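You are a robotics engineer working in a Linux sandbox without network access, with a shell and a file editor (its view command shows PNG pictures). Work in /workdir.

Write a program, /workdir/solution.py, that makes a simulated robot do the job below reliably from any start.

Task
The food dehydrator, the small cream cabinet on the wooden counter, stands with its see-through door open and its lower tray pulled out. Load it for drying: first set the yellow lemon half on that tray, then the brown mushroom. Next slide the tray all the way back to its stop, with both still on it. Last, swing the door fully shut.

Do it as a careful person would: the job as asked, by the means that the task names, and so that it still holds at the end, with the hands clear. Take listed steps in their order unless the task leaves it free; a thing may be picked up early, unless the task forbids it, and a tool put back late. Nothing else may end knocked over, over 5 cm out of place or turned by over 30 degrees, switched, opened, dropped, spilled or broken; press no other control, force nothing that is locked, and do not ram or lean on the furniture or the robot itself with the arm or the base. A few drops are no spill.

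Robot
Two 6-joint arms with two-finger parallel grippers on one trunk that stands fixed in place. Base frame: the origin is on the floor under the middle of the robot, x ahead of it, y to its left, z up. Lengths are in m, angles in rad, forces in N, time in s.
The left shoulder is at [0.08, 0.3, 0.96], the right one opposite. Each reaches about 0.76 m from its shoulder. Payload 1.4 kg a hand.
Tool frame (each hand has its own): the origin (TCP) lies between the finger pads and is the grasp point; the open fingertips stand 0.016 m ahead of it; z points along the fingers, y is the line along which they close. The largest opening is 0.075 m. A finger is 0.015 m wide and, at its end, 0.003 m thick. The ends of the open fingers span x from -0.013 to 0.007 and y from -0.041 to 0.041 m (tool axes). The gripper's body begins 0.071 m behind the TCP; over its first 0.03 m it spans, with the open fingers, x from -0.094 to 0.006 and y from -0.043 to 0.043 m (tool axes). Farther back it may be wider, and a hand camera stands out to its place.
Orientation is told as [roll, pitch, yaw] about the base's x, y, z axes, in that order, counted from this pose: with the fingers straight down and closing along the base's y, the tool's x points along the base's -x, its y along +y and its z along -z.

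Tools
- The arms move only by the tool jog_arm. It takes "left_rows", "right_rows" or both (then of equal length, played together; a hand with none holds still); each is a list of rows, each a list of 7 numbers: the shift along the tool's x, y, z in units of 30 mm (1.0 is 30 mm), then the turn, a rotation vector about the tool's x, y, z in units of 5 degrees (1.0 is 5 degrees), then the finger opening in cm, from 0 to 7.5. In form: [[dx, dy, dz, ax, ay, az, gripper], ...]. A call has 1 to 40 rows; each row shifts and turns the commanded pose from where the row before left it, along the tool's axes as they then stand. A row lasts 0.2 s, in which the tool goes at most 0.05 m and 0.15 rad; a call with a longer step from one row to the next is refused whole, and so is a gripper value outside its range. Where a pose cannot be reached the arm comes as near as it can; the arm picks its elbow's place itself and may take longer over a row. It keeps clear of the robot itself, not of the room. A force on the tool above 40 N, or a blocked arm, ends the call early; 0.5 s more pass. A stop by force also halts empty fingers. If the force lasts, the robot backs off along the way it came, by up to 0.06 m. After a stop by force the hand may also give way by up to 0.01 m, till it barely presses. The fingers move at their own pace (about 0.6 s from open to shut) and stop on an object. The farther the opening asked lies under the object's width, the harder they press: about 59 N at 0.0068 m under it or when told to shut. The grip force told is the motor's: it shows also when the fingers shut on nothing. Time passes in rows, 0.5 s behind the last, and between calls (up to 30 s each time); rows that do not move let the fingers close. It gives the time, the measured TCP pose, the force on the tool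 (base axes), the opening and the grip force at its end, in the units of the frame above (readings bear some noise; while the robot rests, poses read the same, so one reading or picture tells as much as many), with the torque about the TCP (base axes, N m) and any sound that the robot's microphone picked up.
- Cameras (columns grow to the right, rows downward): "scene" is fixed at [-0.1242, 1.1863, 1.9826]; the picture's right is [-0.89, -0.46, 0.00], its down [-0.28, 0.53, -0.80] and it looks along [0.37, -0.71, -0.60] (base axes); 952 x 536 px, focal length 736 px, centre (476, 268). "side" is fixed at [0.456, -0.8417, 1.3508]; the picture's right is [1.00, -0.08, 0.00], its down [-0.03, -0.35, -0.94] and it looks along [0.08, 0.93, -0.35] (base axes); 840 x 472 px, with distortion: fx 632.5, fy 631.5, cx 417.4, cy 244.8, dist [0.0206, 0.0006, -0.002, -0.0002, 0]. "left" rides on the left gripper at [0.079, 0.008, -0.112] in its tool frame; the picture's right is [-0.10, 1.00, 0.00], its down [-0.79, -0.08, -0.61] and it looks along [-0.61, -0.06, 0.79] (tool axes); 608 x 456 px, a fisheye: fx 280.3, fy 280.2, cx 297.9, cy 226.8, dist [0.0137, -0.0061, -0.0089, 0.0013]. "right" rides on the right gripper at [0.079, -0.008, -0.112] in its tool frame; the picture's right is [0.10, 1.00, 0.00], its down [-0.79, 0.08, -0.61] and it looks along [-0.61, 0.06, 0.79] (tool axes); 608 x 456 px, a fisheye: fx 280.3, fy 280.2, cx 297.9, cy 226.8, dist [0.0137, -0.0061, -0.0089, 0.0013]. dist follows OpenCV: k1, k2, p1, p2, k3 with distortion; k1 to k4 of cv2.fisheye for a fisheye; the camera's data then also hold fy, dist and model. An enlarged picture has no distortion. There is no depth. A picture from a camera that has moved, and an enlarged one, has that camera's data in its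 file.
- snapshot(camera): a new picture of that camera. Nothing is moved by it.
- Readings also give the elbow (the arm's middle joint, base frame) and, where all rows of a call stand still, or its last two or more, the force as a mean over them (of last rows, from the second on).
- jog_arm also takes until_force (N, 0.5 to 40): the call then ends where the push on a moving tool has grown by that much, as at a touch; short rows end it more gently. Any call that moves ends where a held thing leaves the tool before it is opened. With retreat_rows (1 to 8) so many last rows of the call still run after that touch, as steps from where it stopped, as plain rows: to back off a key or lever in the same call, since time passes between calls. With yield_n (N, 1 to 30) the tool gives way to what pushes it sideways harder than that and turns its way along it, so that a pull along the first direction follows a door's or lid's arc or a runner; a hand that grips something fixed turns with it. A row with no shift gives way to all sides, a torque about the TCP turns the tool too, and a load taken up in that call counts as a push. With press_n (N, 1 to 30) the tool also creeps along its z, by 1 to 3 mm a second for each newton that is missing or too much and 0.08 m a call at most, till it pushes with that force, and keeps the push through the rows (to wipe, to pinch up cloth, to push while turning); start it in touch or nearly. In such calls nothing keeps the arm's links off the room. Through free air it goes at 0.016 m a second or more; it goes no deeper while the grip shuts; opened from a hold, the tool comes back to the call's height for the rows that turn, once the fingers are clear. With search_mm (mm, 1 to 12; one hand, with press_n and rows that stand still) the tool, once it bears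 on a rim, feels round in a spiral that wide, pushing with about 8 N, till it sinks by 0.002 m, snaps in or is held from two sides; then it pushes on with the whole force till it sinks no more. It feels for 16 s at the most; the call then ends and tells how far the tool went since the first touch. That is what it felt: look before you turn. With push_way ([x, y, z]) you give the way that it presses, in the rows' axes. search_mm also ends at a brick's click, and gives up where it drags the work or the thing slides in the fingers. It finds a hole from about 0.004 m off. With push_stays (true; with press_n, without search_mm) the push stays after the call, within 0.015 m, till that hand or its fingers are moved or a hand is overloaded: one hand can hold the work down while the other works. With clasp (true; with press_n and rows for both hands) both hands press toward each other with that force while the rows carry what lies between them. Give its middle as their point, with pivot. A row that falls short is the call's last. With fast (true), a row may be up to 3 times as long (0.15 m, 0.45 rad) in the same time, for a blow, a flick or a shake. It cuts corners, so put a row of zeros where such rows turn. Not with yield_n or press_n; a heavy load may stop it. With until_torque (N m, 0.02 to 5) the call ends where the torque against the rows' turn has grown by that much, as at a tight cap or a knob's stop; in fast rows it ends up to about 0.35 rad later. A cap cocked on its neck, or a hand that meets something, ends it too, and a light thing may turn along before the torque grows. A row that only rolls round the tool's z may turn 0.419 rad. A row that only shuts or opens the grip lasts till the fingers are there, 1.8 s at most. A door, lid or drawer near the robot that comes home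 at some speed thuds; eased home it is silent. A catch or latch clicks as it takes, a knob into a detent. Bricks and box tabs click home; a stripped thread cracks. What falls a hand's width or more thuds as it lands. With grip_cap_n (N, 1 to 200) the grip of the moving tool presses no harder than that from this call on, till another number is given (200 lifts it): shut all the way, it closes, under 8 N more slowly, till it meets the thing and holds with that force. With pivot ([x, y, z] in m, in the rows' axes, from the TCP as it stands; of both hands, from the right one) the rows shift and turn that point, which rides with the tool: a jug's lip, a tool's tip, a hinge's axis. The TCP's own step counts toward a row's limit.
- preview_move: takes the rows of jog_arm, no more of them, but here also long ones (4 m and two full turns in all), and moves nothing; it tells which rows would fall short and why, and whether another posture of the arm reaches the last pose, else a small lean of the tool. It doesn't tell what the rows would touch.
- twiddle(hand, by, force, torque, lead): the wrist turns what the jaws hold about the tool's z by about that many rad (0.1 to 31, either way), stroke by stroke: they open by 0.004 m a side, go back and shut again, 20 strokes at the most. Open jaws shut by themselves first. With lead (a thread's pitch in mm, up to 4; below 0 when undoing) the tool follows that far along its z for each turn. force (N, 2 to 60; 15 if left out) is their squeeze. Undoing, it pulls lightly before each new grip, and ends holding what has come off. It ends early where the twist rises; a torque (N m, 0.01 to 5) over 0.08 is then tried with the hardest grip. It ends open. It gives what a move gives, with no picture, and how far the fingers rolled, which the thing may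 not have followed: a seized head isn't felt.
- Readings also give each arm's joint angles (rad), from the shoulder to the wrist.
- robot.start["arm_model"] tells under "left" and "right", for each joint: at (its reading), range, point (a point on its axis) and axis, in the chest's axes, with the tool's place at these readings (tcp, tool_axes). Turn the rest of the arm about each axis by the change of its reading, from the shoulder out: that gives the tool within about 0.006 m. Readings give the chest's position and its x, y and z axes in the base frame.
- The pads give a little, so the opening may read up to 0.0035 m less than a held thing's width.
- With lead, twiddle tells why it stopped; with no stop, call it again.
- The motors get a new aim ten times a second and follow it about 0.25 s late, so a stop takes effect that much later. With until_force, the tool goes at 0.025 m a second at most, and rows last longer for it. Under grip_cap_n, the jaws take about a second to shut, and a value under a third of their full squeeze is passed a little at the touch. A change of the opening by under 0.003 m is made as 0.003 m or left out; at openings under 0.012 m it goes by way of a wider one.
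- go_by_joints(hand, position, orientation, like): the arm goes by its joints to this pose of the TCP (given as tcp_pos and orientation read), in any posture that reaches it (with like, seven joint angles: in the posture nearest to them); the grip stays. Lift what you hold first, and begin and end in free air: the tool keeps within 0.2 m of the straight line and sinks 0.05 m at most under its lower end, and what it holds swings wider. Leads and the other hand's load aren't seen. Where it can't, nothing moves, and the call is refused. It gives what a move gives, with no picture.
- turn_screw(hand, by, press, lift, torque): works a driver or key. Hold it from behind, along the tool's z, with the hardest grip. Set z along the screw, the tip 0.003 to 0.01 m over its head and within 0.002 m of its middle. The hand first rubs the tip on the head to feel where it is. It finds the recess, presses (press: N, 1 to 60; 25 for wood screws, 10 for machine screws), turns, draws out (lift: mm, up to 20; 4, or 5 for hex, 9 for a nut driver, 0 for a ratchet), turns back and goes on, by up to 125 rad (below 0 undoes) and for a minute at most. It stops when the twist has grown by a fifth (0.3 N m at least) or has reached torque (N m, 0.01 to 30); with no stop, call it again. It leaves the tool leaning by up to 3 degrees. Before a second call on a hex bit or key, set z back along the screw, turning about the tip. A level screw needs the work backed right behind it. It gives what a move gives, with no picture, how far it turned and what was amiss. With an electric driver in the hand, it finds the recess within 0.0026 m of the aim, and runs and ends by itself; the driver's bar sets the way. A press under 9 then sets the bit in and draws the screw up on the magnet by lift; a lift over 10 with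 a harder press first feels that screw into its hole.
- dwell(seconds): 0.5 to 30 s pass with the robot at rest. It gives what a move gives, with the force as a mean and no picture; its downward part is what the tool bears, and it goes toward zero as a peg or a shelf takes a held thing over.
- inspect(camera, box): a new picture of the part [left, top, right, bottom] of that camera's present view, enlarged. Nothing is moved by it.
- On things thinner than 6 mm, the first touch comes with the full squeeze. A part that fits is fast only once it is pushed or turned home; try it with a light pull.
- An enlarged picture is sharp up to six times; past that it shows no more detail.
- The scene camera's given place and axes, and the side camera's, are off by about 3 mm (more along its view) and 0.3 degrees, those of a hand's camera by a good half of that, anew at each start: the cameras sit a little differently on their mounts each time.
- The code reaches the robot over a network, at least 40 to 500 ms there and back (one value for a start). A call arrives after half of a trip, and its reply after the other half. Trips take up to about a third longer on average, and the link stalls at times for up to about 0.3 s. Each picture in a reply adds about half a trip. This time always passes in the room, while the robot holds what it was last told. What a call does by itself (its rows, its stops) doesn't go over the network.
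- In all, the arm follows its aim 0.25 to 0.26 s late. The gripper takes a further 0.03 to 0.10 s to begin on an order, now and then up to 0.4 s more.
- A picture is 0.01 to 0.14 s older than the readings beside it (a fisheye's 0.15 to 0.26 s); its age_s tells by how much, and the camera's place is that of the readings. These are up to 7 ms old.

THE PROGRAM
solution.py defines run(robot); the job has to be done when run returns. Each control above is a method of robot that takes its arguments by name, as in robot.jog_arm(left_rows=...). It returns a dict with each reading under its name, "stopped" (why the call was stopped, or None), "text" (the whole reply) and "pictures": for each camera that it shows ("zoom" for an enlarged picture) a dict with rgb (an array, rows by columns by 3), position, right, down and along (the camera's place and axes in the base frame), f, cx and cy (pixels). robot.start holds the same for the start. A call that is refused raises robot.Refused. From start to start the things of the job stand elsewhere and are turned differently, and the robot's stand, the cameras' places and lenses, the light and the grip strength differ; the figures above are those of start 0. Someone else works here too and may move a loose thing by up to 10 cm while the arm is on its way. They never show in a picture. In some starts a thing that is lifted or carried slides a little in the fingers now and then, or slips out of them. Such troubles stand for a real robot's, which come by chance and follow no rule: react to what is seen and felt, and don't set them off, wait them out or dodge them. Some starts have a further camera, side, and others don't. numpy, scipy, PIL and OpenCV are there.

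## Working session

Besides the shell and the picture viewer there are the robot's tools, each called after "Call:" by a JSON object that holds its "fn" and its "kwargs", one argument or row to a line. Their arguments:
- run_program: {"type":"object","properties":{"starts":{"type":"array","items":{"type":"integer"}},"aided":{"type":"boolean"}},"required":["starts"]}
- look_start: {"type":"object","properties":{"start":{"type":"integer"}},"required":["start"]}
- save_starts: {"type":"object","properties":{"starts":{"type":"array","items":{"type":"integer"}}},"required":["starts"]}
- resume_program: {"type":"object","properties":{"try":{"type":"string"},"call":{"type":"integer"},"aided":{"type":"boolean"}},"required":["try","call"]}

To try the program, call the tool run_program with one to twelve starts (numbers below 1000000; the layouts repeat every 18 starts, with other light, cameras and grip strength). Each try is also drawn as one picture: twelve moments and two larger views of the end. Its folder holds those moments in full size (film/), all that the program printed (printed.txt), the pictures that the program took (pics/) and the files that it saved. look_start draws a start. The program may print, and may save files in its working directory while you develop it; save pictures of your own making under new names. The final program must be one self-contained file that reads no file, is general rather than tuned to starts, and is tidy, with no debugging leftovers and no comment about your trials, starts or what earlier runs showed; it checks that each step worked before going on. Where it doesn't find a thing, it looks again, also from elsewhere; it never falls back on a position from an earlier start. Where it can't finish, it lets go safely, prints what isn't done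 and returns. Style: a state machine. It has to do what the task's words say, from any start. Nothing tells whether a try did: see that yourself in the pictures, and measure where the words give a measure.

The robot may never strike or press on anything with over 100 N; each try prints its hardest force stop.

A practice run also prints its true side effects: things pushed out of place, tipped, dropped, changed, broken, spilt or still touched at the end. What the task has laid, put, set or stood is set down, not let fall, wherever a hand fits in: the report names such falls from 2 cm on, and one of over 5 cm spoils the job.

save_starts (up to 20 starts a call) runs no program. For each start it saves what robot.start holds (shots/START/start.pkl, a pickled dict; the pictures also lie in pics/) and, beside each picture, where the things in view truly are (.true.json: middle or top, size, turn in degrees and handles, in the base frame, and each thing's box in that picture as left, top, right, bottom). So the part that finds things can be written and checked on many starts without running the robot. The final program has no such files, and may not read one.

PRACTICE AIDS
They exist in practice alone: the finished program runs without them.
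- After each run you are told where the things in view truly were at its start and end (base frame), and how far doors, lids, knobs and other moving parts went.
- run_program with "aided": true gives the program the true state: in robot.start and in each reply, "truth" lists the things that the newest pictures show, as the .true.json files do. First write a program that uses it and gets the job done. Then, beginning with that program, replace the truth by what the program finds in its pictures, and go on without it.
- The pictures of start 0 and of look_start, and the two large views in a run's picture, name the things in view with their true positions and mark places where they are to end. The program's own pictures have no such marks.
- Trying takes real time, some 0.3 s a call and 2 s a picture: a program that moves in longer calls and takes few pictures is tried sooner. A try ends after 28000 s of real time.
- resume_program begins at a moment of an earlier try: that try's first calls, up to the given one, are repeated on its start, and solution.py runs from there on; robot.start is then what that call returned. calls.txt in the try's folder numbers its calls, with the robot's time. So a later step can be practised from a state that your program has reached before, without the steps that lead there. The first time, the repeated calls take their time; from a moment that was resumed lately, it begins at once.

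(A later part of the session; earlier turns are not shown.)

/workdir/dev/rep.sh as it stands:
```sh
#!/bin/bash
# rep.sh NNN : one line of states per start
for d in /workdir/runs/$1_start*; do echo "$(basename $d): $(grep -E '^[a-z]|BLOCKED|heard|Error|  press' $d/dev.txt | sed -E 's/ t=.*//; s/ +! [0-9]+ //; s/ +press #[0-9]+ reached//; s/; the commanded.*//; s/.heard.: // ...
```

Call:
{"fn": "run_program", "kwargs": {
  "starts": [109,113,117,118,119,120,121,122,123,124,125]
}}

```text
start 109: the program ran to its end; ended at 313 s after 118 calls; force stops 0; side effects: none; picture: runs/023_start109/film.png
truly, at the start (base frame, m): lemon half middle [0.698, -0.176, 0.915], turned 33.0 degrees; lower dehydrator tray mesh top [0.74, -0.02, 0.943], turned -90.0 degrees; mushroom middle [0.59, -0.198, 0.922], turned 121.0 degrees; lower dehydrator tray middle [0.737, -0.02, 0.943], slid to 0.16 (shut 0.0, open 0.17); dehydrator door middle [0.626, 0.161, 1.0], turned to 108.0 degrees (shut 0.0, open 110.0); tumble dryer start button middle [0.551, 0.365, 0.76], slid to -0.0 (shut 0.0, open 0.002); tumble dryer power button middle [0.551, 0.47, 0.76], slid to -0.0 (shut 0.0, open 0.002); empty ginger ale can middle [0.65, -0.343, 0.944], turned -90.0 degrees; empty lemonade can middle [0.66, -0.428, 0.944], turned -90.0 degrees; tumble dryer program dial middle [0.543, 0.625, 0.776], turned to 0.0 degrees (shut 0.0, open 315.0); rechargeable battery middle [0.73, -0.558, 0.907], turned -90.0 degrees
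truly, at the end (base frame, m): lemon half middle [0.852, -0.009, 0.959], turned 17.0 degrees; lower dehydrator tray middle [0.897, -0.02, 0.943], slid to 0.0 (shut 0.0, open 0.17); dehydrator door middle [0.765, -0.025, 1.0], turned to 0.0 degrees (shut 0.0, open 110.0); empty ginger ale can middle [0.65, -0.343, 0.944], turned -90.0 degrees; dehydrator dial middle [0.759, -0.11, 1.13], turned to 0.0 degrees (shut 0.0, open 180.0); empty lemonade can middle [0.66, -0.428, 0.944], turned -90.0 degrees; tumble dryer start button middle [0.551, 0.365, 0.76], slid to -0.0 (shut 0.0, open 0.002); upper dehydrator tray middle [0.897, -0.02, 1.018], slid to 0.0 (shut 0.0, open 0.17); food dehydrator middle [0.9, -0.02, 1.03], turned -90.0 degrees; tumble dryer power button middle [0.551, 0.47, 0.76], slid to -0.0 (shut 0.0, open 0.002)
truly, parts that move: lower dehydrator tray slides from 0 (shut) to 170 (open) mm: 160 at the start, -0 to 160 on the way, 0 at the end; dehydrator door turns from 0 (shut) to 110 (open) degrees: 108 at the start, 0 to 108 on the way, 0 at the end; tumble dryer start button slides from 0 (shut) to 2 (open) mm: -0 at the start, -0 to -0 on the way, -0 at the end; tumble dryer power button slides from 0 (shut) to 2 (open) mm: -0 at the start, -0 to -0 on the way, -0 at the end; tumble dryer program dial turns from 0 (shut) to 315 (open) degrees: 0 at the start, 0 to 0 on the way, 0 at the end; dehydrator dial turns from 0 (shut) to 180 (open) degrees: 0 at the start, 0 to 0 on the way, 0 at the end; upper dehydrator tray slides from 0 (shut) to 170 (open) mm: 0 at the start, 0 to 0 on the way, 0 at the end; can crusher lever turns from 0 (shut) to 104 (open) degrees: -0 at the start, -0 to -0 on the way, -0 at the end

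start 113: the program ran to its end; ended at 342 s after 130 calls; force stops 0; side effects: none; picture: runs/023_start113/film.png
truly, at the start (base frame, m): lemon half middle [0.616, -0.079, 0.915], turned 55.0 degrees; lower dehydrator tray mesh top [0.69, 0.13, 0.943], turned -90.0 degrees; mushroom middle [0.568, -0.248, 0.922], turned 50.0 degrees; lower dehydrator tray middle [0.687, 0.13, 0.943], slid to 0.16 (shut 0.0, open 0.17); dehydrator door middle [0.576, 0.311, 1.0], turned to 108.0 degrees (shut 0.0, open 110.0); empty ginger ale can middle [0.6, -0.335, 0.944], turned -90.0 degrees; empty lemonade can middle [0.61, -0.42, 0.944], turned -90.0 degrees; tumble dryer start button middle [0.501, 0.515, 0.76], slid to -0.0 (shut 0.0, open 0.002); rechargeable battery middle [0.68, -0.55, 0.907], turned -90.0 degrees; tumble dryer power button middle [0.501, 0.62, 0.76], slid to -0.0 (shut 0.0, open 0.002); rechargeable battery middle [0.692, -0.59, 0.907], turned -81.0 degrees; rechargeable battery middle [0.68, -0.63, 0.907], turned -72.0 degrees
truly, at the end (base frame, m): lower dehydrator tray middle [0.847, 0.13, 0.943], slid to 0.0 (shut 0.0, open 0.17); dehydrator door middle [0.715, 0.125, 1.0], turned to 0.0 degrees (shut 0.0, open 110.0); dehydrator dial middle [0.709, 0.04, 1.13], turned to 0.0 degrees (shut 0.0, open 180.0); tumble dryer start button middle [0.501, 0.515, 0.76], slid to -0.0 (shut 0.0, open 0.002); empty ginger ale can middle [0.6, -0.335, 0.944], turned -90.0 degrees; upper dehydrator tray middle [0.847, 0.13, 1.018], slid to 0.0 (shut 0.0, open 0.17); tumble dryer power button middle [0.501, 0.62, 0.76], slid to -0.0 (shut 0.0, open 0.002); food dehydrator middle [0.85, 0.13, 1.03], turned -90.0 degrees
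truly, parts that move: lower dehydrator tray slides from 0 (shut) to 170 (open) mm: 160 at the start, -0 to 160 on the way, 0 at the end; dehydrator door turns from 0 (shut) to 110 (open) degrees: 108 at the start, 0 to 108 on the way, 0 at the end; tumble dryer start button slides from 0 (shut) to 2 (open) mm: -0 at the start, -0 to -0 on the way, -0 at the end; tumble dryer power button slides from 0 (shut) to 2 (open) mm: -0 at the start, -0 to -0 on the way, -0 at the end; dehydrator dial turns from 0 (shut) to 180 (open) degrees: 0 at the start, 0 to 0 on the way, 0 at the end; upper dehydrator tray slides from 0 (shut) to 170 (open) mm: 0 at the start, 0 to 0 on the way, 0 at the end; clothes peg jaw turns from 0 (shut) to 14 (open) degrees: -0 at the start, -0 to -0 on the way, -0 at the end; clothes peg jaw turns from 0 (shut) to 14 (open) degrees: -0 at the start, -0 to -0 on the way, -0 at the end
the right arm: stopped in row 7 (right hand): the held thing left the tool; the commanded pose is now the measured one

start 117: the program ran to its end; ended at 263 s after 103 calls; force stops 0; side effects: none; picture: runs/023_start117/film.png
truly, at the start (base frame, m): lemon half middle [0.624, -0.323, 0.915], turned 114.0 degrees; lower dehydrator tray mesh top [0.64, 0.08, 0.943], turned -90.0 degrees; mushroom middle [0.478, -0.344, 0.922], turned 34.0 degrees; lower dehydrator tray middle [0.637, 0.08, 0.943], slid to 0.16 (shut 0.0, open 0.17); dehydrator door middle [0.526, 0.261, 1.0], turned to 108.0 degrees (shut 0.0, open 110.0); empty ginger ale can middle [0.55, -0.428, 0.944], turned -90.0 degrees; tumble dryer start button middle [0.451, 0.465, 0.76], slid to -0.0 (shut 0.0, open 0.002); empty lemonade can middle [0.56, -0.513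, 0.944], turned -90.0 degrees; tumble dryer power button middle [0.451, 0.57, 0.76], slid to -0.0 (shut 0.0, open 0.002)
truly, at the end (base frame, m): lower dehydrator tray middle [0.797, 0.08, 0.943], slid to 0.0 (shut 0.0, open 0.17); dehydrator door middle [0.665, 0.075, 1.0], turned to 0.0 degrees (shut 0.0, open 110.0); dehydrator dial middle [0.659, -0.01, 1.13], turned to 0.0 degrees (shut 0.0, open 180.0); tumble dryer start button middle [0.451, 0.465, 0.76], slid to -0.0 (shut 0.0, open 0.002); upper dehydrator tray middle [0.797, 0.08, 1.018], slid to 0.0 (shut 0.0, open 0.17); tumble dryer power button middle [0.451, 0.57, 0.76], slid to -0.0 (shut 0.0, open 0.002); empty ginger ale can middle [0.55, -0.428, 0.944], turned -90.0 degrees; food dehydrator middle [0.8, 0.08, 1.03], turned -90.0 degrees
truly, parts that move: lower dehydrator tray slides from 0 (shut) to 170 (open) mm: 160 at the start, -0 to 160 on the way, 0 at the end; dehydrator door turns from 0 (shut) to 110 (open) degrees: 108 at the start, 0 to 108 on the way, 0 at the end; tumble dryer start button slides from 0 (shut) to 2 (open) mm: -0 at the start, -0 to -0 on the way, -0 at the end; tumble dryer power button slides from 0 (shut) to 2 (open) mm: -0 at the start, -0 to -0 on the way, -0 at the end; dehydrator dial turns from 0 (shut) to 180 (open) degrees: 0 at the start, 0 to 0 on the way, 0 at the end; charger switch turns from -7 (shut) to 7 (open) degrees: -7 at the start, -7 to -7 on the way, -7 at the end; left charger contact slides from 0 (shut) to 7 (open) mm: -0 at the start, -0 to -0 on the way, -0 at the end; right charger contact slides from 0 (shut) to 7 (open) mm: -0 at the start, -0 to -0 on the way, -0 at the end

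start 118: the program ran to its end; ended at 290 s after 98 calls; force stops 0; side effects: none; picture: runs/023_start118/film.png
truly, at the start (base frame, m): lemon half middle [0.527, -0.264, 0.915], turned -121.0 degrees; lower dehydrator tray mesh top [0.64, 0.03, 0.943], turned -90.0 degrees; mushroom middle [0.629, -0.352, 0.922], turned 41.0 degrees; lower dehydrator tray middle [0.637, 0.03, 0.943], slid to 0.16 (shut 0.0, open 0.17); dehydrator door middle [0.526, 0.211, 1.0], turned to 108.0 degrees (shut 0.0, open 110.0); tumble dryer start button middle [0.451, 0.415, 0.76], slid to -0.0 (shut 0.0, open 0.002); empty ginger ale can middle [0.55, -0.454, 0.944], turned -90.0 degrees; tumble dryer power button middle [0.451, 0.52, 0.76], slid to -0.0 (shut 0.0, open 0.002); empty lemonade can middle [0.56, -0.539, 0.944], turned -90.0 degrees; tumble dryer program dial middle [0.443, 0.675, 0.776], turned to 0.0 degrees (shut 0.0, open 315.0); upper dehydrator tray middle [0.797, 0.03, 1.018], slid to 0.0 (shut 0.0, open 0.17); dehydrator dial middle [0.659, -0.06, 1.13], turned to 0.0 degrees (shut 0.0, open 180.0); rechargeable battery middle [0.63, -0.669, 0.907], turned -90.0 degrees
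truly, at the end (base frame, m): dehydrator door middle [0.664, 0.025, 1.0], turned to 0.0 degrees (shut 0.0, open 110.0); dehydrator dial middle [0.659, -0.06, 1.13], turned to 0.0 degrees (shut 0.0, open 180.0); tumble dryer start button middle [0.451, 0.415, 0.76], slid to -0.0 (shut 0.0, open 0.002); empty ginger ale can middle [0.55, -0.454, 0.944], turned -90.0 degrees; tumble dryer power button middle [0.451, 0.52, 0.76], slid to -0.0 (shut 0.0, open 0.002); food dehydrator middle [0.8, 0.03, 1.03], turned -90.0 degrees
truly, parts that move: lower dehydrator tray slides from 0 (shut) to 170 (open) mm: 160 at the start, 0 to 160 on the way, 0 at the end; dehydrator door turns from 0 (shut) to 110 (open) degrees: 108 at the start, 0 to 108 on the way, 0 at the end; tumble dryer start button slides from 0 (shut) to 2 (open) mm: -0 at the start, -0 to -0 on the way, -0 at the end; tumble dryer power button slides from 0 (shut) to 2 (open) mm: -0 at the start, -0 to -0 on the way, -0 at the end; tumble dryer program dial turns from 0 (shut) to 315 (open) degrees: 0 at the start, 0 to 0 on the way, 0 at the end; upper dehydrator tray slides from 0 (shut) to 170 (open) mm: 0 at the start, 0 to 0 on the way, 0 at the end; dehydrator dial turns from 0 (shut) to 180 (open) degrees: 0 at the start, 0 to 0 on the way, 0 at the end; clothes peg jaw turns from 0 (shut) to 14 (open) degrees: -0 at the start, -0 to -0 on the way, -0 at the end

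start 119: the program did not end by itself; ended at 11 s after 8 calls; force stops 0; side effects: none; picture: runs/023_start119/film.png
truly, at the start (base frame, m): lemon half middle [0.5, -0.08, 0.915], turned 65.0 degrees; lower dehydrator tray mesh top [0.64, -0.02, 0.943], turned -90.0 degrees; mushroom middle [0.587, -0.176, 0.922], turned 76.0 degrees; lower dehydrator tray middle [0.637, -0.02, 0.943], slid to 0.16 (shut 0.0, open 0.17); dehydrator door middle [0.526, 0.161, 1.0], turned to 108.0 degrees (shut 0.0, open 110.0); tumble dryer start button middle [0.451, 0.365, 0.76], slid to -0.0 (shut 0.0, open 0.002); empty ginger ale can middle [0.55, -0.279, 0.944], turned -90.0 degrees; empty lemonade can middle [0.56, -0.364, 0.944], turned -90.0 degrees; tumble dryer power button middle [0.451, 0.47, 0.76], slid to -0.0 (shut 0.0, open 0.002); rechargeable battery middle [0.63, -0.494, 0.907], turned -90.0 degrees; rechargeable battery middle [0.642, -0.534, 0.907], turned -81.0 degrees; tumble dryer program dial middle [0.443, 0.625, 0.776], turned to 0.0 degrees (shut 0.0, open 315.0); rechargeable battery middle [0.63, -0.574, 0.907], turned -72.0 degrees; rechargeable battery middle [0.642, -0.614, 0.907], turned -63.0 degrees; dehydrator dial middle [0.659, -0.11, 1.13], turned to 0.0 degrees (shut 0.0, open 180.0); empty tonic can middle [0.54, -0.694, 0.944], turned 0.0 degrees
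truly, at the end (base frame, m): lemon half middle [0.5, -0.08, 0.915], turned 65.0 degrees; lower dehydrator tray mesh top [0.64, -0.02, 0.943], turned -90.0 degrees; mushroom middle [0.587, -0.176, 0.922], turned 76.0 degrees; lower dehydrator tray middle [0.637, -0.02, 0.943], slid to 0.16 (shut 0.0, open 0.17); dehydrator door middle [0.526, 0.161, 1.0], turned to 108.0 degrees (shut 0.0, open 110.0); tumble dryer start button middle [0.451, 0.365, 0.76], slid to -0.0 (shut 0.0, open 0.002); empty ginger ale can middle [0.55, -0.279, 0.944], turned -90.0 degrees; tumble dryer power button middle [0.451, 0.47, 0.76], slid to -0.0 (shut 0.0, open 0.002); empty lemonade can middle [0.56, -0.364, 0.944], turned -90.0 degrees; tumble dryer program dial middle [0.443, 0.625, 0.776], turned to 0.0 degrees (shut 0.0, open 315.0); dehydrator dial middle [0.659, -0.11, 1.13], turned to 0.0 degrees (shut 0.0, open 180.0); rechargeable battery middle [0.63, -0.494, 0.907], turned -90.0 degrees; rechargeable battery middle [0.642, -0.534, 0.907], turned -81.0 degrees; rechargeable battery middle [0.63, -0.574, 0.907], turned -72.0 degrees
truly, parts that move: lower dehydrator tray slides from 0 (shut) to 170 (open) mm: 160 at the start, 160 to 160 on the way, 160 at the end; dehydrator door turns from 0 (shut) to 110 (open) degrees: 108 at the start, 108 to 108 on the way, 108 at the end; tumble dryer start button slides from 0 (shut) to 2 (open) mm: -0 at the start, -0 to -0 on the way, -0 at the end; tumble dryer power button slides from 0 (shut) to 2 (open) mm: -0 at the start, -0 to -0 on the way, -0 at the end; tumble dryer program dial turns from 0 (shut) to 315 (open) degrees: 0 at the start, 0 to 0 on the way, 0 at the end; dehydrator dial turns from 0 (shut) to 180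 (open) degrees: 0 at the start, 0 to 0 on the way, 0 at the end

start 120: the program ran to its end; ended at 285 s after 101 calls; force stops 0; side effects: none; picture: runs/023_start120/film.png
truly, at the start (base frame, m): lemon half middle [0.553, -0.293, 0.915], turned -136.0 degrees; lower dehydrator tray mesh top [0.69, 0.03, 0.943], turned -90.0 degrees; mushroom middle [0.683, -0.318, 0.922], turned 95.0 degrees; lower dehydrator tray middle [0.687, 0.03, 0.943], slid to 0.16 (shut 0.0, open 0.17); dehydrator door middle [0.576, 0.211, 1.0], turned to 108.0 degrees (shut 0.0, open 110.0); tumble dryer start button middle [0.501, 0.415, 0.76], slid to -0.0 (shut 0.0, open 0.002); empty ginger ale can middle [0.6, -0.49, 0.944], turned -90.0 degrees; tumble dryer power button middle [0.501, 0.52, 0.76], slid to -0.0 (shut 0.0, open 0.002); empty lemonade can middle [0.61, -0.575, 0.944], turned -90.0 degrees; tumble dryer program dial middle [0.493, 0.675, 0.776], turned to 0.0 degrees (shut 0.0, open 315.0)
truly, at the end (base frame, m): lower dehydrator tray middle [0.847, 0.03, 0.943], slid to 0.0 (shut 0.0, open 0.17); dehydrator door middle [0.714, 0.025, 1.0], turned to 0.0 degrees (shut 0.0, open 110.0); dehydrator dial middle [0.709, -0.06, 1.13], turned to 0.0 degrees (shut 0.0, open 180.0); tumble dryer start button middle [0.501, 0.415, 0.76], slid to -0.0 (shut 0.0, open 0.002); tumble dryer power button middle [0.501, 0.52, 0.76], slid to -0.0 (shut 0.0, open 0.002); upper dehydrator tray middle [0.847, 0.03, 1.018], slid to 0.0 (shut 0.0, open 0.17); food dehydrator middle [0.85, 0.03, 1.03], turned -90.0 degrees; empty ginger ale can middle [0.6, -0.49, 0.944], turned -90.0 degrees
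truly, parts that move: lower dehydrator tray slides from 0 (shut) to 170 (open) mm: 160 at the start, -0 to 160 on the way, 0 at the end; dehydrator door turns from 0 (shut) to 110 (open) degrees: 108 at the start, 0 to 108 on the way, 0 at the end; tumble dryer start button slides from 0 (shut) to 2 (open) mm: -0 at the start, -0 to -0 on the way, -0 at the end; tumble dryer power button slides from 0 (shut) to 2 (open) mm: -0 at the start, -0 to -0 on the way, -0 at the end; tumble dryer program dial turns from 0 (shut) to 315 (open) degrees: 0 at the start, 0 to 0 on the way, 0 at the end; dehydrator dial turns from 0 (shut) to 180 (open) degrees: 0 at the start, 0 to 0 on the way, 0 at the end; charger switch turns from -7 (shut) to 7 (open) degrees: -7 at the start, -7 to -7 on the way, -7 at the end; upper dehydrator tray slides from 0 (shut) to 170 (open) mm: 0 at the start, 0 to 0 on the way, 0 at the end

start 121: the program ran to its end; ended at 313 s after 103 calls; force stops 0; side effects: none; picture: runs/023_start121/film.png
truly, at the start (base frame, m): lemon half middle [0.608, -0.196, 0.915], turned 4.0 degrees; lower dehydrator tray mesh top [0.64, 0.08, 0.943], turned -90.0 degrees; mushroom middle [0.621, -0.325, 0.922], turned 159.0 degrees; lower dehydrator tray middle [0.637, 0.08, 0.943], slid to 0.16 (shut 0.0, open 0.17); dehydrator door middle [0.526, 0.261, 1.0], turned to 108.0 degrees (shut 0.0, open 110.0); empty ginger ale can middle [0.55, -0.401, 0.944], turned -90.0 degrees; empty lemonade can middle [0.56, -0.486, 0.944], turned -90.0 degrees; tumble dryer start button middle [0.451, 0.465, 0.76], slid to -0.0 (shut 0.0, open 0.002); tumble dryer power button middle [0.451, 0.57, 0.76], slid to -0.0 (shut 0.0, open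 0.002); rechargeable battery middle [0.63, -0.616, 0.907], turned -90.0 degrees; rechargeable battery middle [0.642, -0.656, 0.907], turned -81.0 degrees
truly, at the end (base frame, m): lower dehydrator tray middle [0.797, 0.08, 0.943], slid to 0.0 (shut 0.0, open 0.17); dehydrator door middle [0.665, 0.075, 1.0], turned to 0.0 degrees (shut 0.0, open 110.0); dehydrator dial middle [0.659, -0.01, 1.13], turned to 0.0 degrees (shut 0.0, open 180.0); tumble dryer start button middle [0.451, 0.465, 0.76], slid to -0.0 (shut 0.0, open 0.002); empty ginger ale can middle [0.55, -0.401, 0.944], turned -90.0 degrees; upper dehydrator tray middle [0.797, 0.08, 1.018], slid to 0.0 (shut 0.0, open 0.17); tumble dryer power button middle [0.451, 0.57, 0.76], slid to -0.0 (shut 0.0, open 0.002); food dehydrator middle [0.8, 0.08, 1.03], turned -90.0 degrees
truly, parts that move: lower dehydrator tray slides from 0 (shut) to 170 (open) mm: 160 at the start, -0 to 160 on the way, 0 at the end; dehydrator door turns from 0 (shut) to 110 (open) degrees: 108 at the start, -0 to 108 on the way, 0 at the end; tumble dryer start button slides from 0 (shut) to 2 (open) mm: -0 at the start, -0 to -0 on the way, -0 at the end; tumble dryer power button slides from 0 (shut) to 2 (open) mm: -0 at the start, -0 to -0 on the way, -0 at the end; dehydrator dial turns from 0 (shut) to 180 (open) degrees: 0 at the start, 0 to 0 on the way, 0 at the end; upper dehydrator tray slides from 0 (shut) to 170 (open) mm: 0 at the start, 0 to 0 on the way, 0 at the end; left charger contact slides from 0 (shut) to 7 (open) mm: -0 at the start, -0 to -0 on the way, -0 at the end; can crusher lever turns from 0 (shut) to 104 (open) degrees: -0 at the start, -0 to -0 on the way, -0 at the end

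start 122: the program ran to its end; ended at 297 s after 107 calls; force stops 0; side effects: none; picture: runs/023_start122/film.png
truly, at the start (base frame, m): lemon half middle [0.534, -0.305, 0.915], turned -155.0 degrees; lower dehydrator tray mesh top [0.69, 0.03, 0.943], turned -90.0 degrees; mushroom middle [0.653, -0.359, 0.922], turned -173.0 degrees; lower dehydrator tray middle [0.687, 0.03, 0.943], slid to 0.16 (shut 0.0, open 0.17); dehydrator door middle [0.576, 0.211, 1.0], turned to 108.0 degrees (shut 0.0, open 110.0); tumble dryer start button middle [0.501, 0.415, 0.76], slid to -0.0 (shut 0.0, open 0.002); empty ginger ale can middle [0.6, -0.486, 0.944], turned -90.0 degrees; empty lemonade can middle [0.61, -0.571, 0.944], turned -90.0 degrees; tumble dryer power button middle [0.501, 0.52, 0.76], slid to -0.0 (shut 0.0, open 0.002); rechargeable battery middle [0.68, -0.701, 0.907], turned -90.0 degrees; rechargeable battery middle [0.692, -0.741, 0.907], turned -81.0 degrees; rechargeable battery middle [0.68, -0.781, 0.907], turned -72.0 degrees; tumble dryer program dial middle [0.493, 0.675, 0.776], turned to 0.0 degrees (shut 0.0, open 315.0)
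truly, at the end (base frame, m): lower dehydrator tray middle [0.847, 0.03, 0.943], slid to 0.0 (shut 0.0, open 0.17); dehydrator door middle [0.715, 0.025, 1.0], turned to 0.0 degrees (shut 0.0, open 110.0); dehydrator dial middle [0.709, -0.06, 1.13], turned to 0.0 degrees (shut 0.0, open 180.0); tumble dryer start button middle [0.501, 0.415, 0.76], slid to -0.0 (shut 0.0, open 0.002); upper dehydrator tray middle [0.847, 0.03, 1.018], slid to 0.0 (shut 0.0, open 0.17); tumble dryer power button middle [0.501, 0.52, 0.76], slid to -0.0 (shut 0.0, open 0.002); food dehydrator middle [0.85, 0.03, 1.03], turned -90.0 degrees; empty ginger ale can middle [0.6, -0.486, 0.944], turned -90.0 degrees
truly, parts that move: lower dehydrator tray slides from 0 (shut) to 170 (open) mm: 160 at the start, -0 to 160 on the way, 0 at the end; dehydrator door turns from 0 (shut) to 110 (open) degrees: 108 at the start, 0 to 108 on the way, 0 at the end; tumble dryer start button slides from 0 (shut) to 2 (open) mm: -0 at the start, -0 to -0 on the way, -0 at the end; tumble dryer power button slides from 0 (shut) to 2 (open) mm: -0 at the start, -0 to -0 on the way, -0 at the end; tumble dryer program dial turns from 0 (shut) to 315 (open) degrees: 0 at the start, 0 to 0 on the way, 0 at the end; dehydrator dial turns from 0 (shut) to 180 (open) degrees: 0 at the start, 0 to 0 on the way, 0 at the end; charger switch turns from -7 (shut) to 7 (open) degrees: -7 at the start, -7 to -7 on the way, -7 at the end; upper dehydrator tray slides from 0 (shut) to 170 (open) mm: 0 at the start, 0 to 0 on the way, 0 at the end

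start 123: the program ran to its end; ended at 289 s after 103 calls; force stops 0; side effects: none; picture: runs/023_start123/film.png
truly, at the start (base frame, m): lemon half middle [0.683, -0.169, 0.915], turned -145.0 degrees; lower dehydrator tray mesh top [0.69, 0.03, 0.943], turned -90.0 degrees; mushroom middle [0.649, -0.305, 0.922], turned -5.0 degrees; lower dehydrator tray middle [0.687, 0.03, 0.943], slid to 0.16 (shut 0.0, open 0.17); dehydrator door middle [0.576, 0.211, 1.0], turned to 108.0 degrees (shut 0.0, open 110.0); empty ginger ale can middle [0.6, -0.387, 0.944], turned -90.0 degrees; tumble dryer start button middle [0.501, 0.415, 0.76], slid to -0.0 (shut 0.0, open 0.002); empty lemonade can middle [0.61, -0.472, 0.944], turned -90.0 degrees; tumble dryer power button middle [0.501, 0.52, 0.76], slid to -0.0 (shut 0.0, open 0.002); rechargeable battery middle [0.68, -0.602, 0.907], turned -90.0 degrees; tumble dryer program dial middle [0.493, 0.675, 0.776], turned to 0.0 degrees (shut 0.0, open 315.0)
truly, at the end (base frame, m): dehydrator door middle [0.714, 0.025, 1.0], turned to 0.0 degrees (shut 0.0, open 110.0); dehydrator dial middle [0.709, -0.06, 1.13], turned to 0.0 degrees (shut 0.0, open 180.0); empty ginger ale can middle [0.6, -0.387, 0.944], turned -90.0 degrees; tumble dryer start button middle [0.501, 0.415, 0.76], slid to -0.0 (shut 0.0, open 0.002); tumble dryer power button middle [0.501, 0.52, 0.76], slid to -0.0 (shut 0.0, open 0.002); empty lemonade can middle [0.61, -0.472, 0.944], turned -90.0 degrees; food dehydrator middle [0.85, 0.03, 1.03], turned -90.0 degrees
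truly, parts that move: lower dehydrator tray slides from 0 (shut) to 170 (open) mm: 160 at the start, -0 to 160 on the way, 0 at the end; dehydrator door turns from 0 (shut) to 110 (open) degrees: 108 at the start, -0 to 108 on the way, 0 at the end; tumble dryer start button slides from 0 (shut) to 2 (open) mm: -0 at the start, -0 to -0 on the way, -0 at the end; tumble dryer power button slides from 0 (shut) to 2 (open) mm: -0 at the start, -0 to -0 on the way, -0 at the end; tumble dryer program dial turns from 0 (shut) to 315 (open) degrees: 0 at the start, 0 to 0 on the way, 0 at the end; dehydrator dial turns from 0 (shut) to 180 (open) degrees: 0 at the start, 0 to 0 on the way, 0 at the end; upper dehydrator tray slides from 0 (shut) to 170 (open) mm: 0 at the start, 0 to 0 on the way, 0 at the end; clothes peg jaw turns from 0 (shut) to 14 (open) degrees: -0 at the start, -0 to -0 on the way, -0 at the end

start 124: the program ran to its end; ended at 323 s after 114 calls; force stops 0; side effects: none; picture: runs/023_start124/film.png
truly, at the start (base frame, m): lemon half middle [0.594, -0.238, 0.915], turned -14.0 degrees; lower dehydrator tray mesh top [0.74, -0.02, 0.943], turned -90.0 degrees; mushroom middle [0.624, -0.394, 0.922], turned -92.0 degrees; lower dehydrator tray middle [0.737, -0.02, 0.943], slid to 0.16 (shut 0.0, open 0.17); dehydrator door middle [0.626, 0.161, 1.0], turned to 108.0 degrees (shut 0.0, open 110.0); tumble dryer start button middle [0.551, 0.365, 0.76], slid to -0.0 (shut 0.0, open 0.002); tumble dryer power button middle [0.551, 0.47, 0.76], slid to -0.0 (shut 0.0, open 0.002); empty ginger ale can middle [0.65, -0.522, 0.944], turned -90.0 degrees; tumble dryer program dial middle [0.543, 0.625, 0.776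], turned to 0.0 degrees (shut 0.0, open 315.0); empty lemonade can middle [0.66, -0.607, 0.944], turned -90.0 degrees
truly, at the end (base frame, m): lower dehydrator tray middle [0.897, -0.02, 0.943], slid to 0.0 (shut 0.0, open 0.17); dehydrator door middle [0.765, -0.025, 1.0], turned to 0.0 degrees (shut 0.0, open 110.0); dehydrator dial middle [0.759, -0.11, 1.13], turned to 0.0 degrees (shut 0.0, open 180.0); tumble dryer start button middle [0.551, 0.365, 0.76], slid to -0.0 (shut 0.0, open 0.002); upper dehydrator tray middle [0.897, -0.02, 1.018], slid to 0.0 (shut 0.0, open 0.17); empty ginger ale can middle [0.65, -0.522, 0.944], turned -90.0 degrees; tumble dryer power button middle [0.551, 0.47, 0.76], slid to -0.0 (shut 0.0, open 0.002); food dehydrator middle [0.9, -0.02, 1.03], turned -90.0 degrees
truly, parts that move: lower dehydrator tray slides from 0 (shut) to 170 (open) mm: 160 at the start, -0 to 160 on the way, 0 at the end; dehydrator door turns from 0 (shut) to 110 (open) degrees: 108 at the start, -0 to 108 on the way, 0 at the end; tumble dryer start button slides from 0 (shut) to 2 (open) mm: -0 at the start, -0 to -0 on the way, -0 at the end; tumble dryer power button slides from 0 (shut) to 2 (open) mm: -0 at the start, -0 to -0 on the way, -0 at the end; tumble dryer program dial turns from 0 (shut) to 315 (open) degrees: 0 at the start, 0 to 0 on the way, 0 at the end; dehydrator dial turns from 0 (shut) to 180 (open) degrees: 0 at the start, 0 to 0 on the way, 0 at the end; upper dehydrator tray slides from 0 (shut) to 170 (open) mm: 0 at the start, 0 to 0 on the way, 0 at the end; clothes peg jaw turns from 0 (shut) to 14 (open) degrees: -0 at the start, -0 to -0 on the way, -0 at the end

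start 125: the program ran to its end; ended at 397 s after 140 calls; force stops 0; side effects: none; picture: runs/023_start125/film.png
truly, at the start (base frame, m): lemon half middle [0.64, -0.279, 0.915], turned -176.0 degrees; lower dehydrator tray mesh top [0.69, -0.02, 0.943], turned -90.0 degrees; mushroom middle [0.681, -0.519, 0.922], turned -163.0 degrees; lower dehydrator tray middle [0.687, -0.02, 0.943], slid to 0.16 (shut 0.0, open 0.17); dehydrator door middle [0.576, 0.161, 1.0], turned to 108.0 degrees (shut 0.0, open 110.0); tumble dryer start button middle [0.501, 0.365, 0.76], slid to -0.0 (shut 0.0, open 0.002); tumble dryer power button middle [0.501, 0.47, 0.76], slid to -0.0 (shut 0.0, open 0.002); empty ginger ale can middle [0.6, -0.553, 0.944], turned -90.0 degrees; tumble dryer program dial middle [0.493, 0.625, 0.776], turned to 0.0 degrees (shut 0.0, open 315.0); empty lemonade can middle [0.61, -0.638, 0.944], turned -90.0 degrees; dehydrator dial middle [0.709, -0.11, 1.13], turned to 0.0 degrees (shut 0.0, open 180.0)
truly, at the end (base frame, m): lower dehydrator tray middle [0.847, -0.02, 0.943], slid to 0.0 (shut 0.0, open 0.17); dehydrator door middle [0.714, -0.025, 1.0], turned to 0.0 degrees (shut 0.0, open 110.0); dehydrator dial middle [0.709, -0.11, 1.13], turned to 0.0 degrees (shut 0.0, open 180.0); empty ginger ale can middle [0.6, -0.553, 0.944], turned -90.0 degrees; tumble dryer start button middle [0.501, 0.365, 0.76], slid to -0.0 (shut 0.0, open 0.002); empty lemonade can middle [0.61, -0.638, 0.944], turned -90.0 degrees; tumble dryer power button middle [0.501, 0.47, 0.76], slid to -0.0 (shut 0.0, open 0.002)
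truly, parts that move: lower dehydrator tray slides from 0 (shut) to 170 (open) mm: 160 at the start, -0 to 160 on the way, 0 at the end; dehydrator door turns from 0 (shut) to 110 (open) degrees: 108 at the start, 0 to 108 on the way, 0 at the end; tumble dryer start button slides from 0 (shut) to 2 (open) mm: -0 at the start, -0 to -0 on the way, -0 at the end; tumble dryer power button slides from 0 (shut) to 2 (open) mm: -0 at the start, -0 to -0 on the way, -0 at the end; tumble dryer program dial turns from 0 (shut) to 315 (open) degrees: 0 at the start, 0 to 0 on the way, 0 at the end; dehydrator dial turns from 0 (shut) to 180 (open) degrees: 0 at the start, 0 to 0 on the way, 0 at the end; upper dehydrator tray slides from 0 (shut) to 170 (open) mm: 0 at the start, 0 to 0 on the way, 0 at the end; clothes peg jaw turns from 0 (shut) to 14 (open) degrees: -0 at the start, -0 to -0 on the way, -0 at the end
```

```bash
cd /workdir/dev; ls -la ../runs/023_start119 ../runs/023_start119/pics; cat ../runs/023_start119/printed.txt | tail -20; cat ../runs/023_start119/dev.txt; cat ../runs/023_start119/calls.txt; free -m; dmesg 2>/dev/null | tail -5; ./rep.sh 023 | cut -c1-300
```

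```text
../runs/023_start119:
total 1184
drwxr-xr-x  4 agent agent    4096 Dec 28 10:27 .
drwxr-xr-x 66 agent agent    4096 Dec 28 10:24 ..
-rw-r--r--  1 agent agent     134 Jan  1  1970 calls.txt
-rw-r--r--  1 agent agent     394 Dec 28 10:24 dev.txt
drwxr-xr-x  2 agent agent    4096 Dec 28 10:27 film
-rw-r--r--  1 agent agent 1097555 Jan  1  1970 film.png
drwxr-xr-x  2 agent agent    4096 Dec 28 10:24 pics
-rw-r--r--  1 agent agent       0 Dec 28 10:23 printed.txt
-rw-r--r--  1 agent agent   88250 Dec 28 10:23 solution.py

../runs/023_start119/pics:
total 5928
drwxr-xr-x 2 agent agent   4096 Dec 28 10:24 .
drwxr-xr-x 4 agent agent   4096 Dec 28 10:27 ..
-rw-r--r-- 1 agent agent    276 Jan  1  1970 000_left.json
-rw-r--r-- 1 agent agent 347505 Jan  1  1970 000_left.png
-rw-r--r-- 1 agent agent    276 Jan  1  1970 000_right.json
-rw-r--r-- 1 agent agent 451161 Jan  1  1970 000_right.png
-rw-r--r-- 1 agent agent    197 Jan  1  1970 000_scene.json
-rw-r--r-- 1 agent agent 714379 Jan  1  1970 000_scene.png
-rw-r--r-- 1 agent agent    273 Jan  1  1970 000_side.json
-rw-r--r-- 1 agent agent 549699 Jan  1  1970 000_side.png
-rw-r--r-- 1 agent agent    197 Jan  1  1970 001_scene.json
-rw-r--r-- 1 agent agent 714460 Jan  1  1970 001_scene.png
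-rw-r--r-- 1 agent agent    273 Jan  1  1970 002_side.json
-rw-r--r-- 1 agent agent 549556 Jan  1  1970 002_side.png
-rw-r--r-- 1 agent agent    198 Jan  1  1970 003_zoom.json
-rw-r--r-- 1 agent agent 595402 Jan  1  1970 003_zoom.png
-rw-r--r-- 1 agent agent    196 Jan  1  1970 004_zoom.json
-rw-r--r-- 1 agent agent 497824 Jan  1  1970 004_zoom.png
-rw-r--r-- 1 agent agent    277 Jan  1  1970 007_right.json
-rw-r--r-- 1 agent agent 454753 Jan  1  1970 007_right.png
-rw-r--r-- 1 agent agent    196 Jan  1  1970 008_zoom.json
-rw-r--r-- 1 agent agent 613824 Jan  1  1970 008_zoom.png
-rw-r--r-- 1 agent agent    196 Jan  1  1970 009_zoom.json
-rw-r--r-- 1 agent agent 502388 Jan  1  1970 009_zoom.png
locate t=0.0 mt None
    find_door #4 108.0 true None
survey t=0.0 mt None
    follow #5 r at [-301.2 -260.6  170.3] [10.3 42. ] miss [-1.2 -0.6  0.3] F [1.1 0.4 1.7] w 74.9 f 0.0
    sight_cabinet #6 share 0.87 shift [-7.6 -6.4 -7.1] turn [-0.2  3.1 -0. ]
    find_tray #8 160 true None
    find_cans #8 [[-123.0, -258.0], [-129.0, -342.0], [-117.0, -654.0], [-57.0, -708.0], [-63.0, -372.0]]
1 0.1 s snapshot
2 0.3 s snapshot
3 3.5 s inspect
4 3.6 s inspect
5 9.9 s jog_arm
6 10.0 s snapshot
7 11.0 s inspect
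8 11.2 s inspect
               total        used        free      shared  buff/cache   available
Mem:            3984         307        3536          13         364        3676
Swap:              0           0           0
023_start109: locate PICK PICK survey push_tray  -1.5 locate survey swing_door check_door swing_door {'click'}  2.9 check_door end 309.3 
023_start113: locate survey approach close_in survey approach close_in take carry    BLOCKED the right arm: stopped in row 7 (right hand): the held thing left the tool recover PICK PICK survey push_tray  -2.4 locate survey swing_door {'click'}  6.3 check_door end 339.1 
023_start117: locate PICK PICK survey push_tray  -0.5 locate survey swing_door {'click'}  4.8 check_door end 260.3 
023_start118: locate PICK PICK survey push_tray  -1.0 locate survey swing_door {'click'}  1.3 check_door end 286.9 
023_start119: locate survey 
023_start120: locate PICK PICK survey push_tray  -0.5 locate survey swing_door {'click'}  5.2 check_door end 281.4 
023_start121: locate PICK PICK survey push_tray  -3.2 locate survey swing_door {'click'}  8.6 check_door end 308.6 
023_start122: locate PICK survey approach close_in PICK survey push_tray  -3.3 locate survey swing_door {'click'}  -3.0 check_door end 293.5 
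023_start123: locate PICK PICK survey push_tray  -1.6 locate survey swing_door {'click'}  5.8 check_door end 284.2 
023_start124: locate survey approach close_in PICK PICK survey push_tray  -4.1 locate survey swing_door check_door swing_door {'click'}  3.8 check_door end 319.4 
023_start125: locate PICK PICK survey push_tray {'thud'}  -1.4 locate survey look_again locate survey look_again locate survey swing_door check_door swing_door {'click'}  7.8 check_door end 392.3 
```

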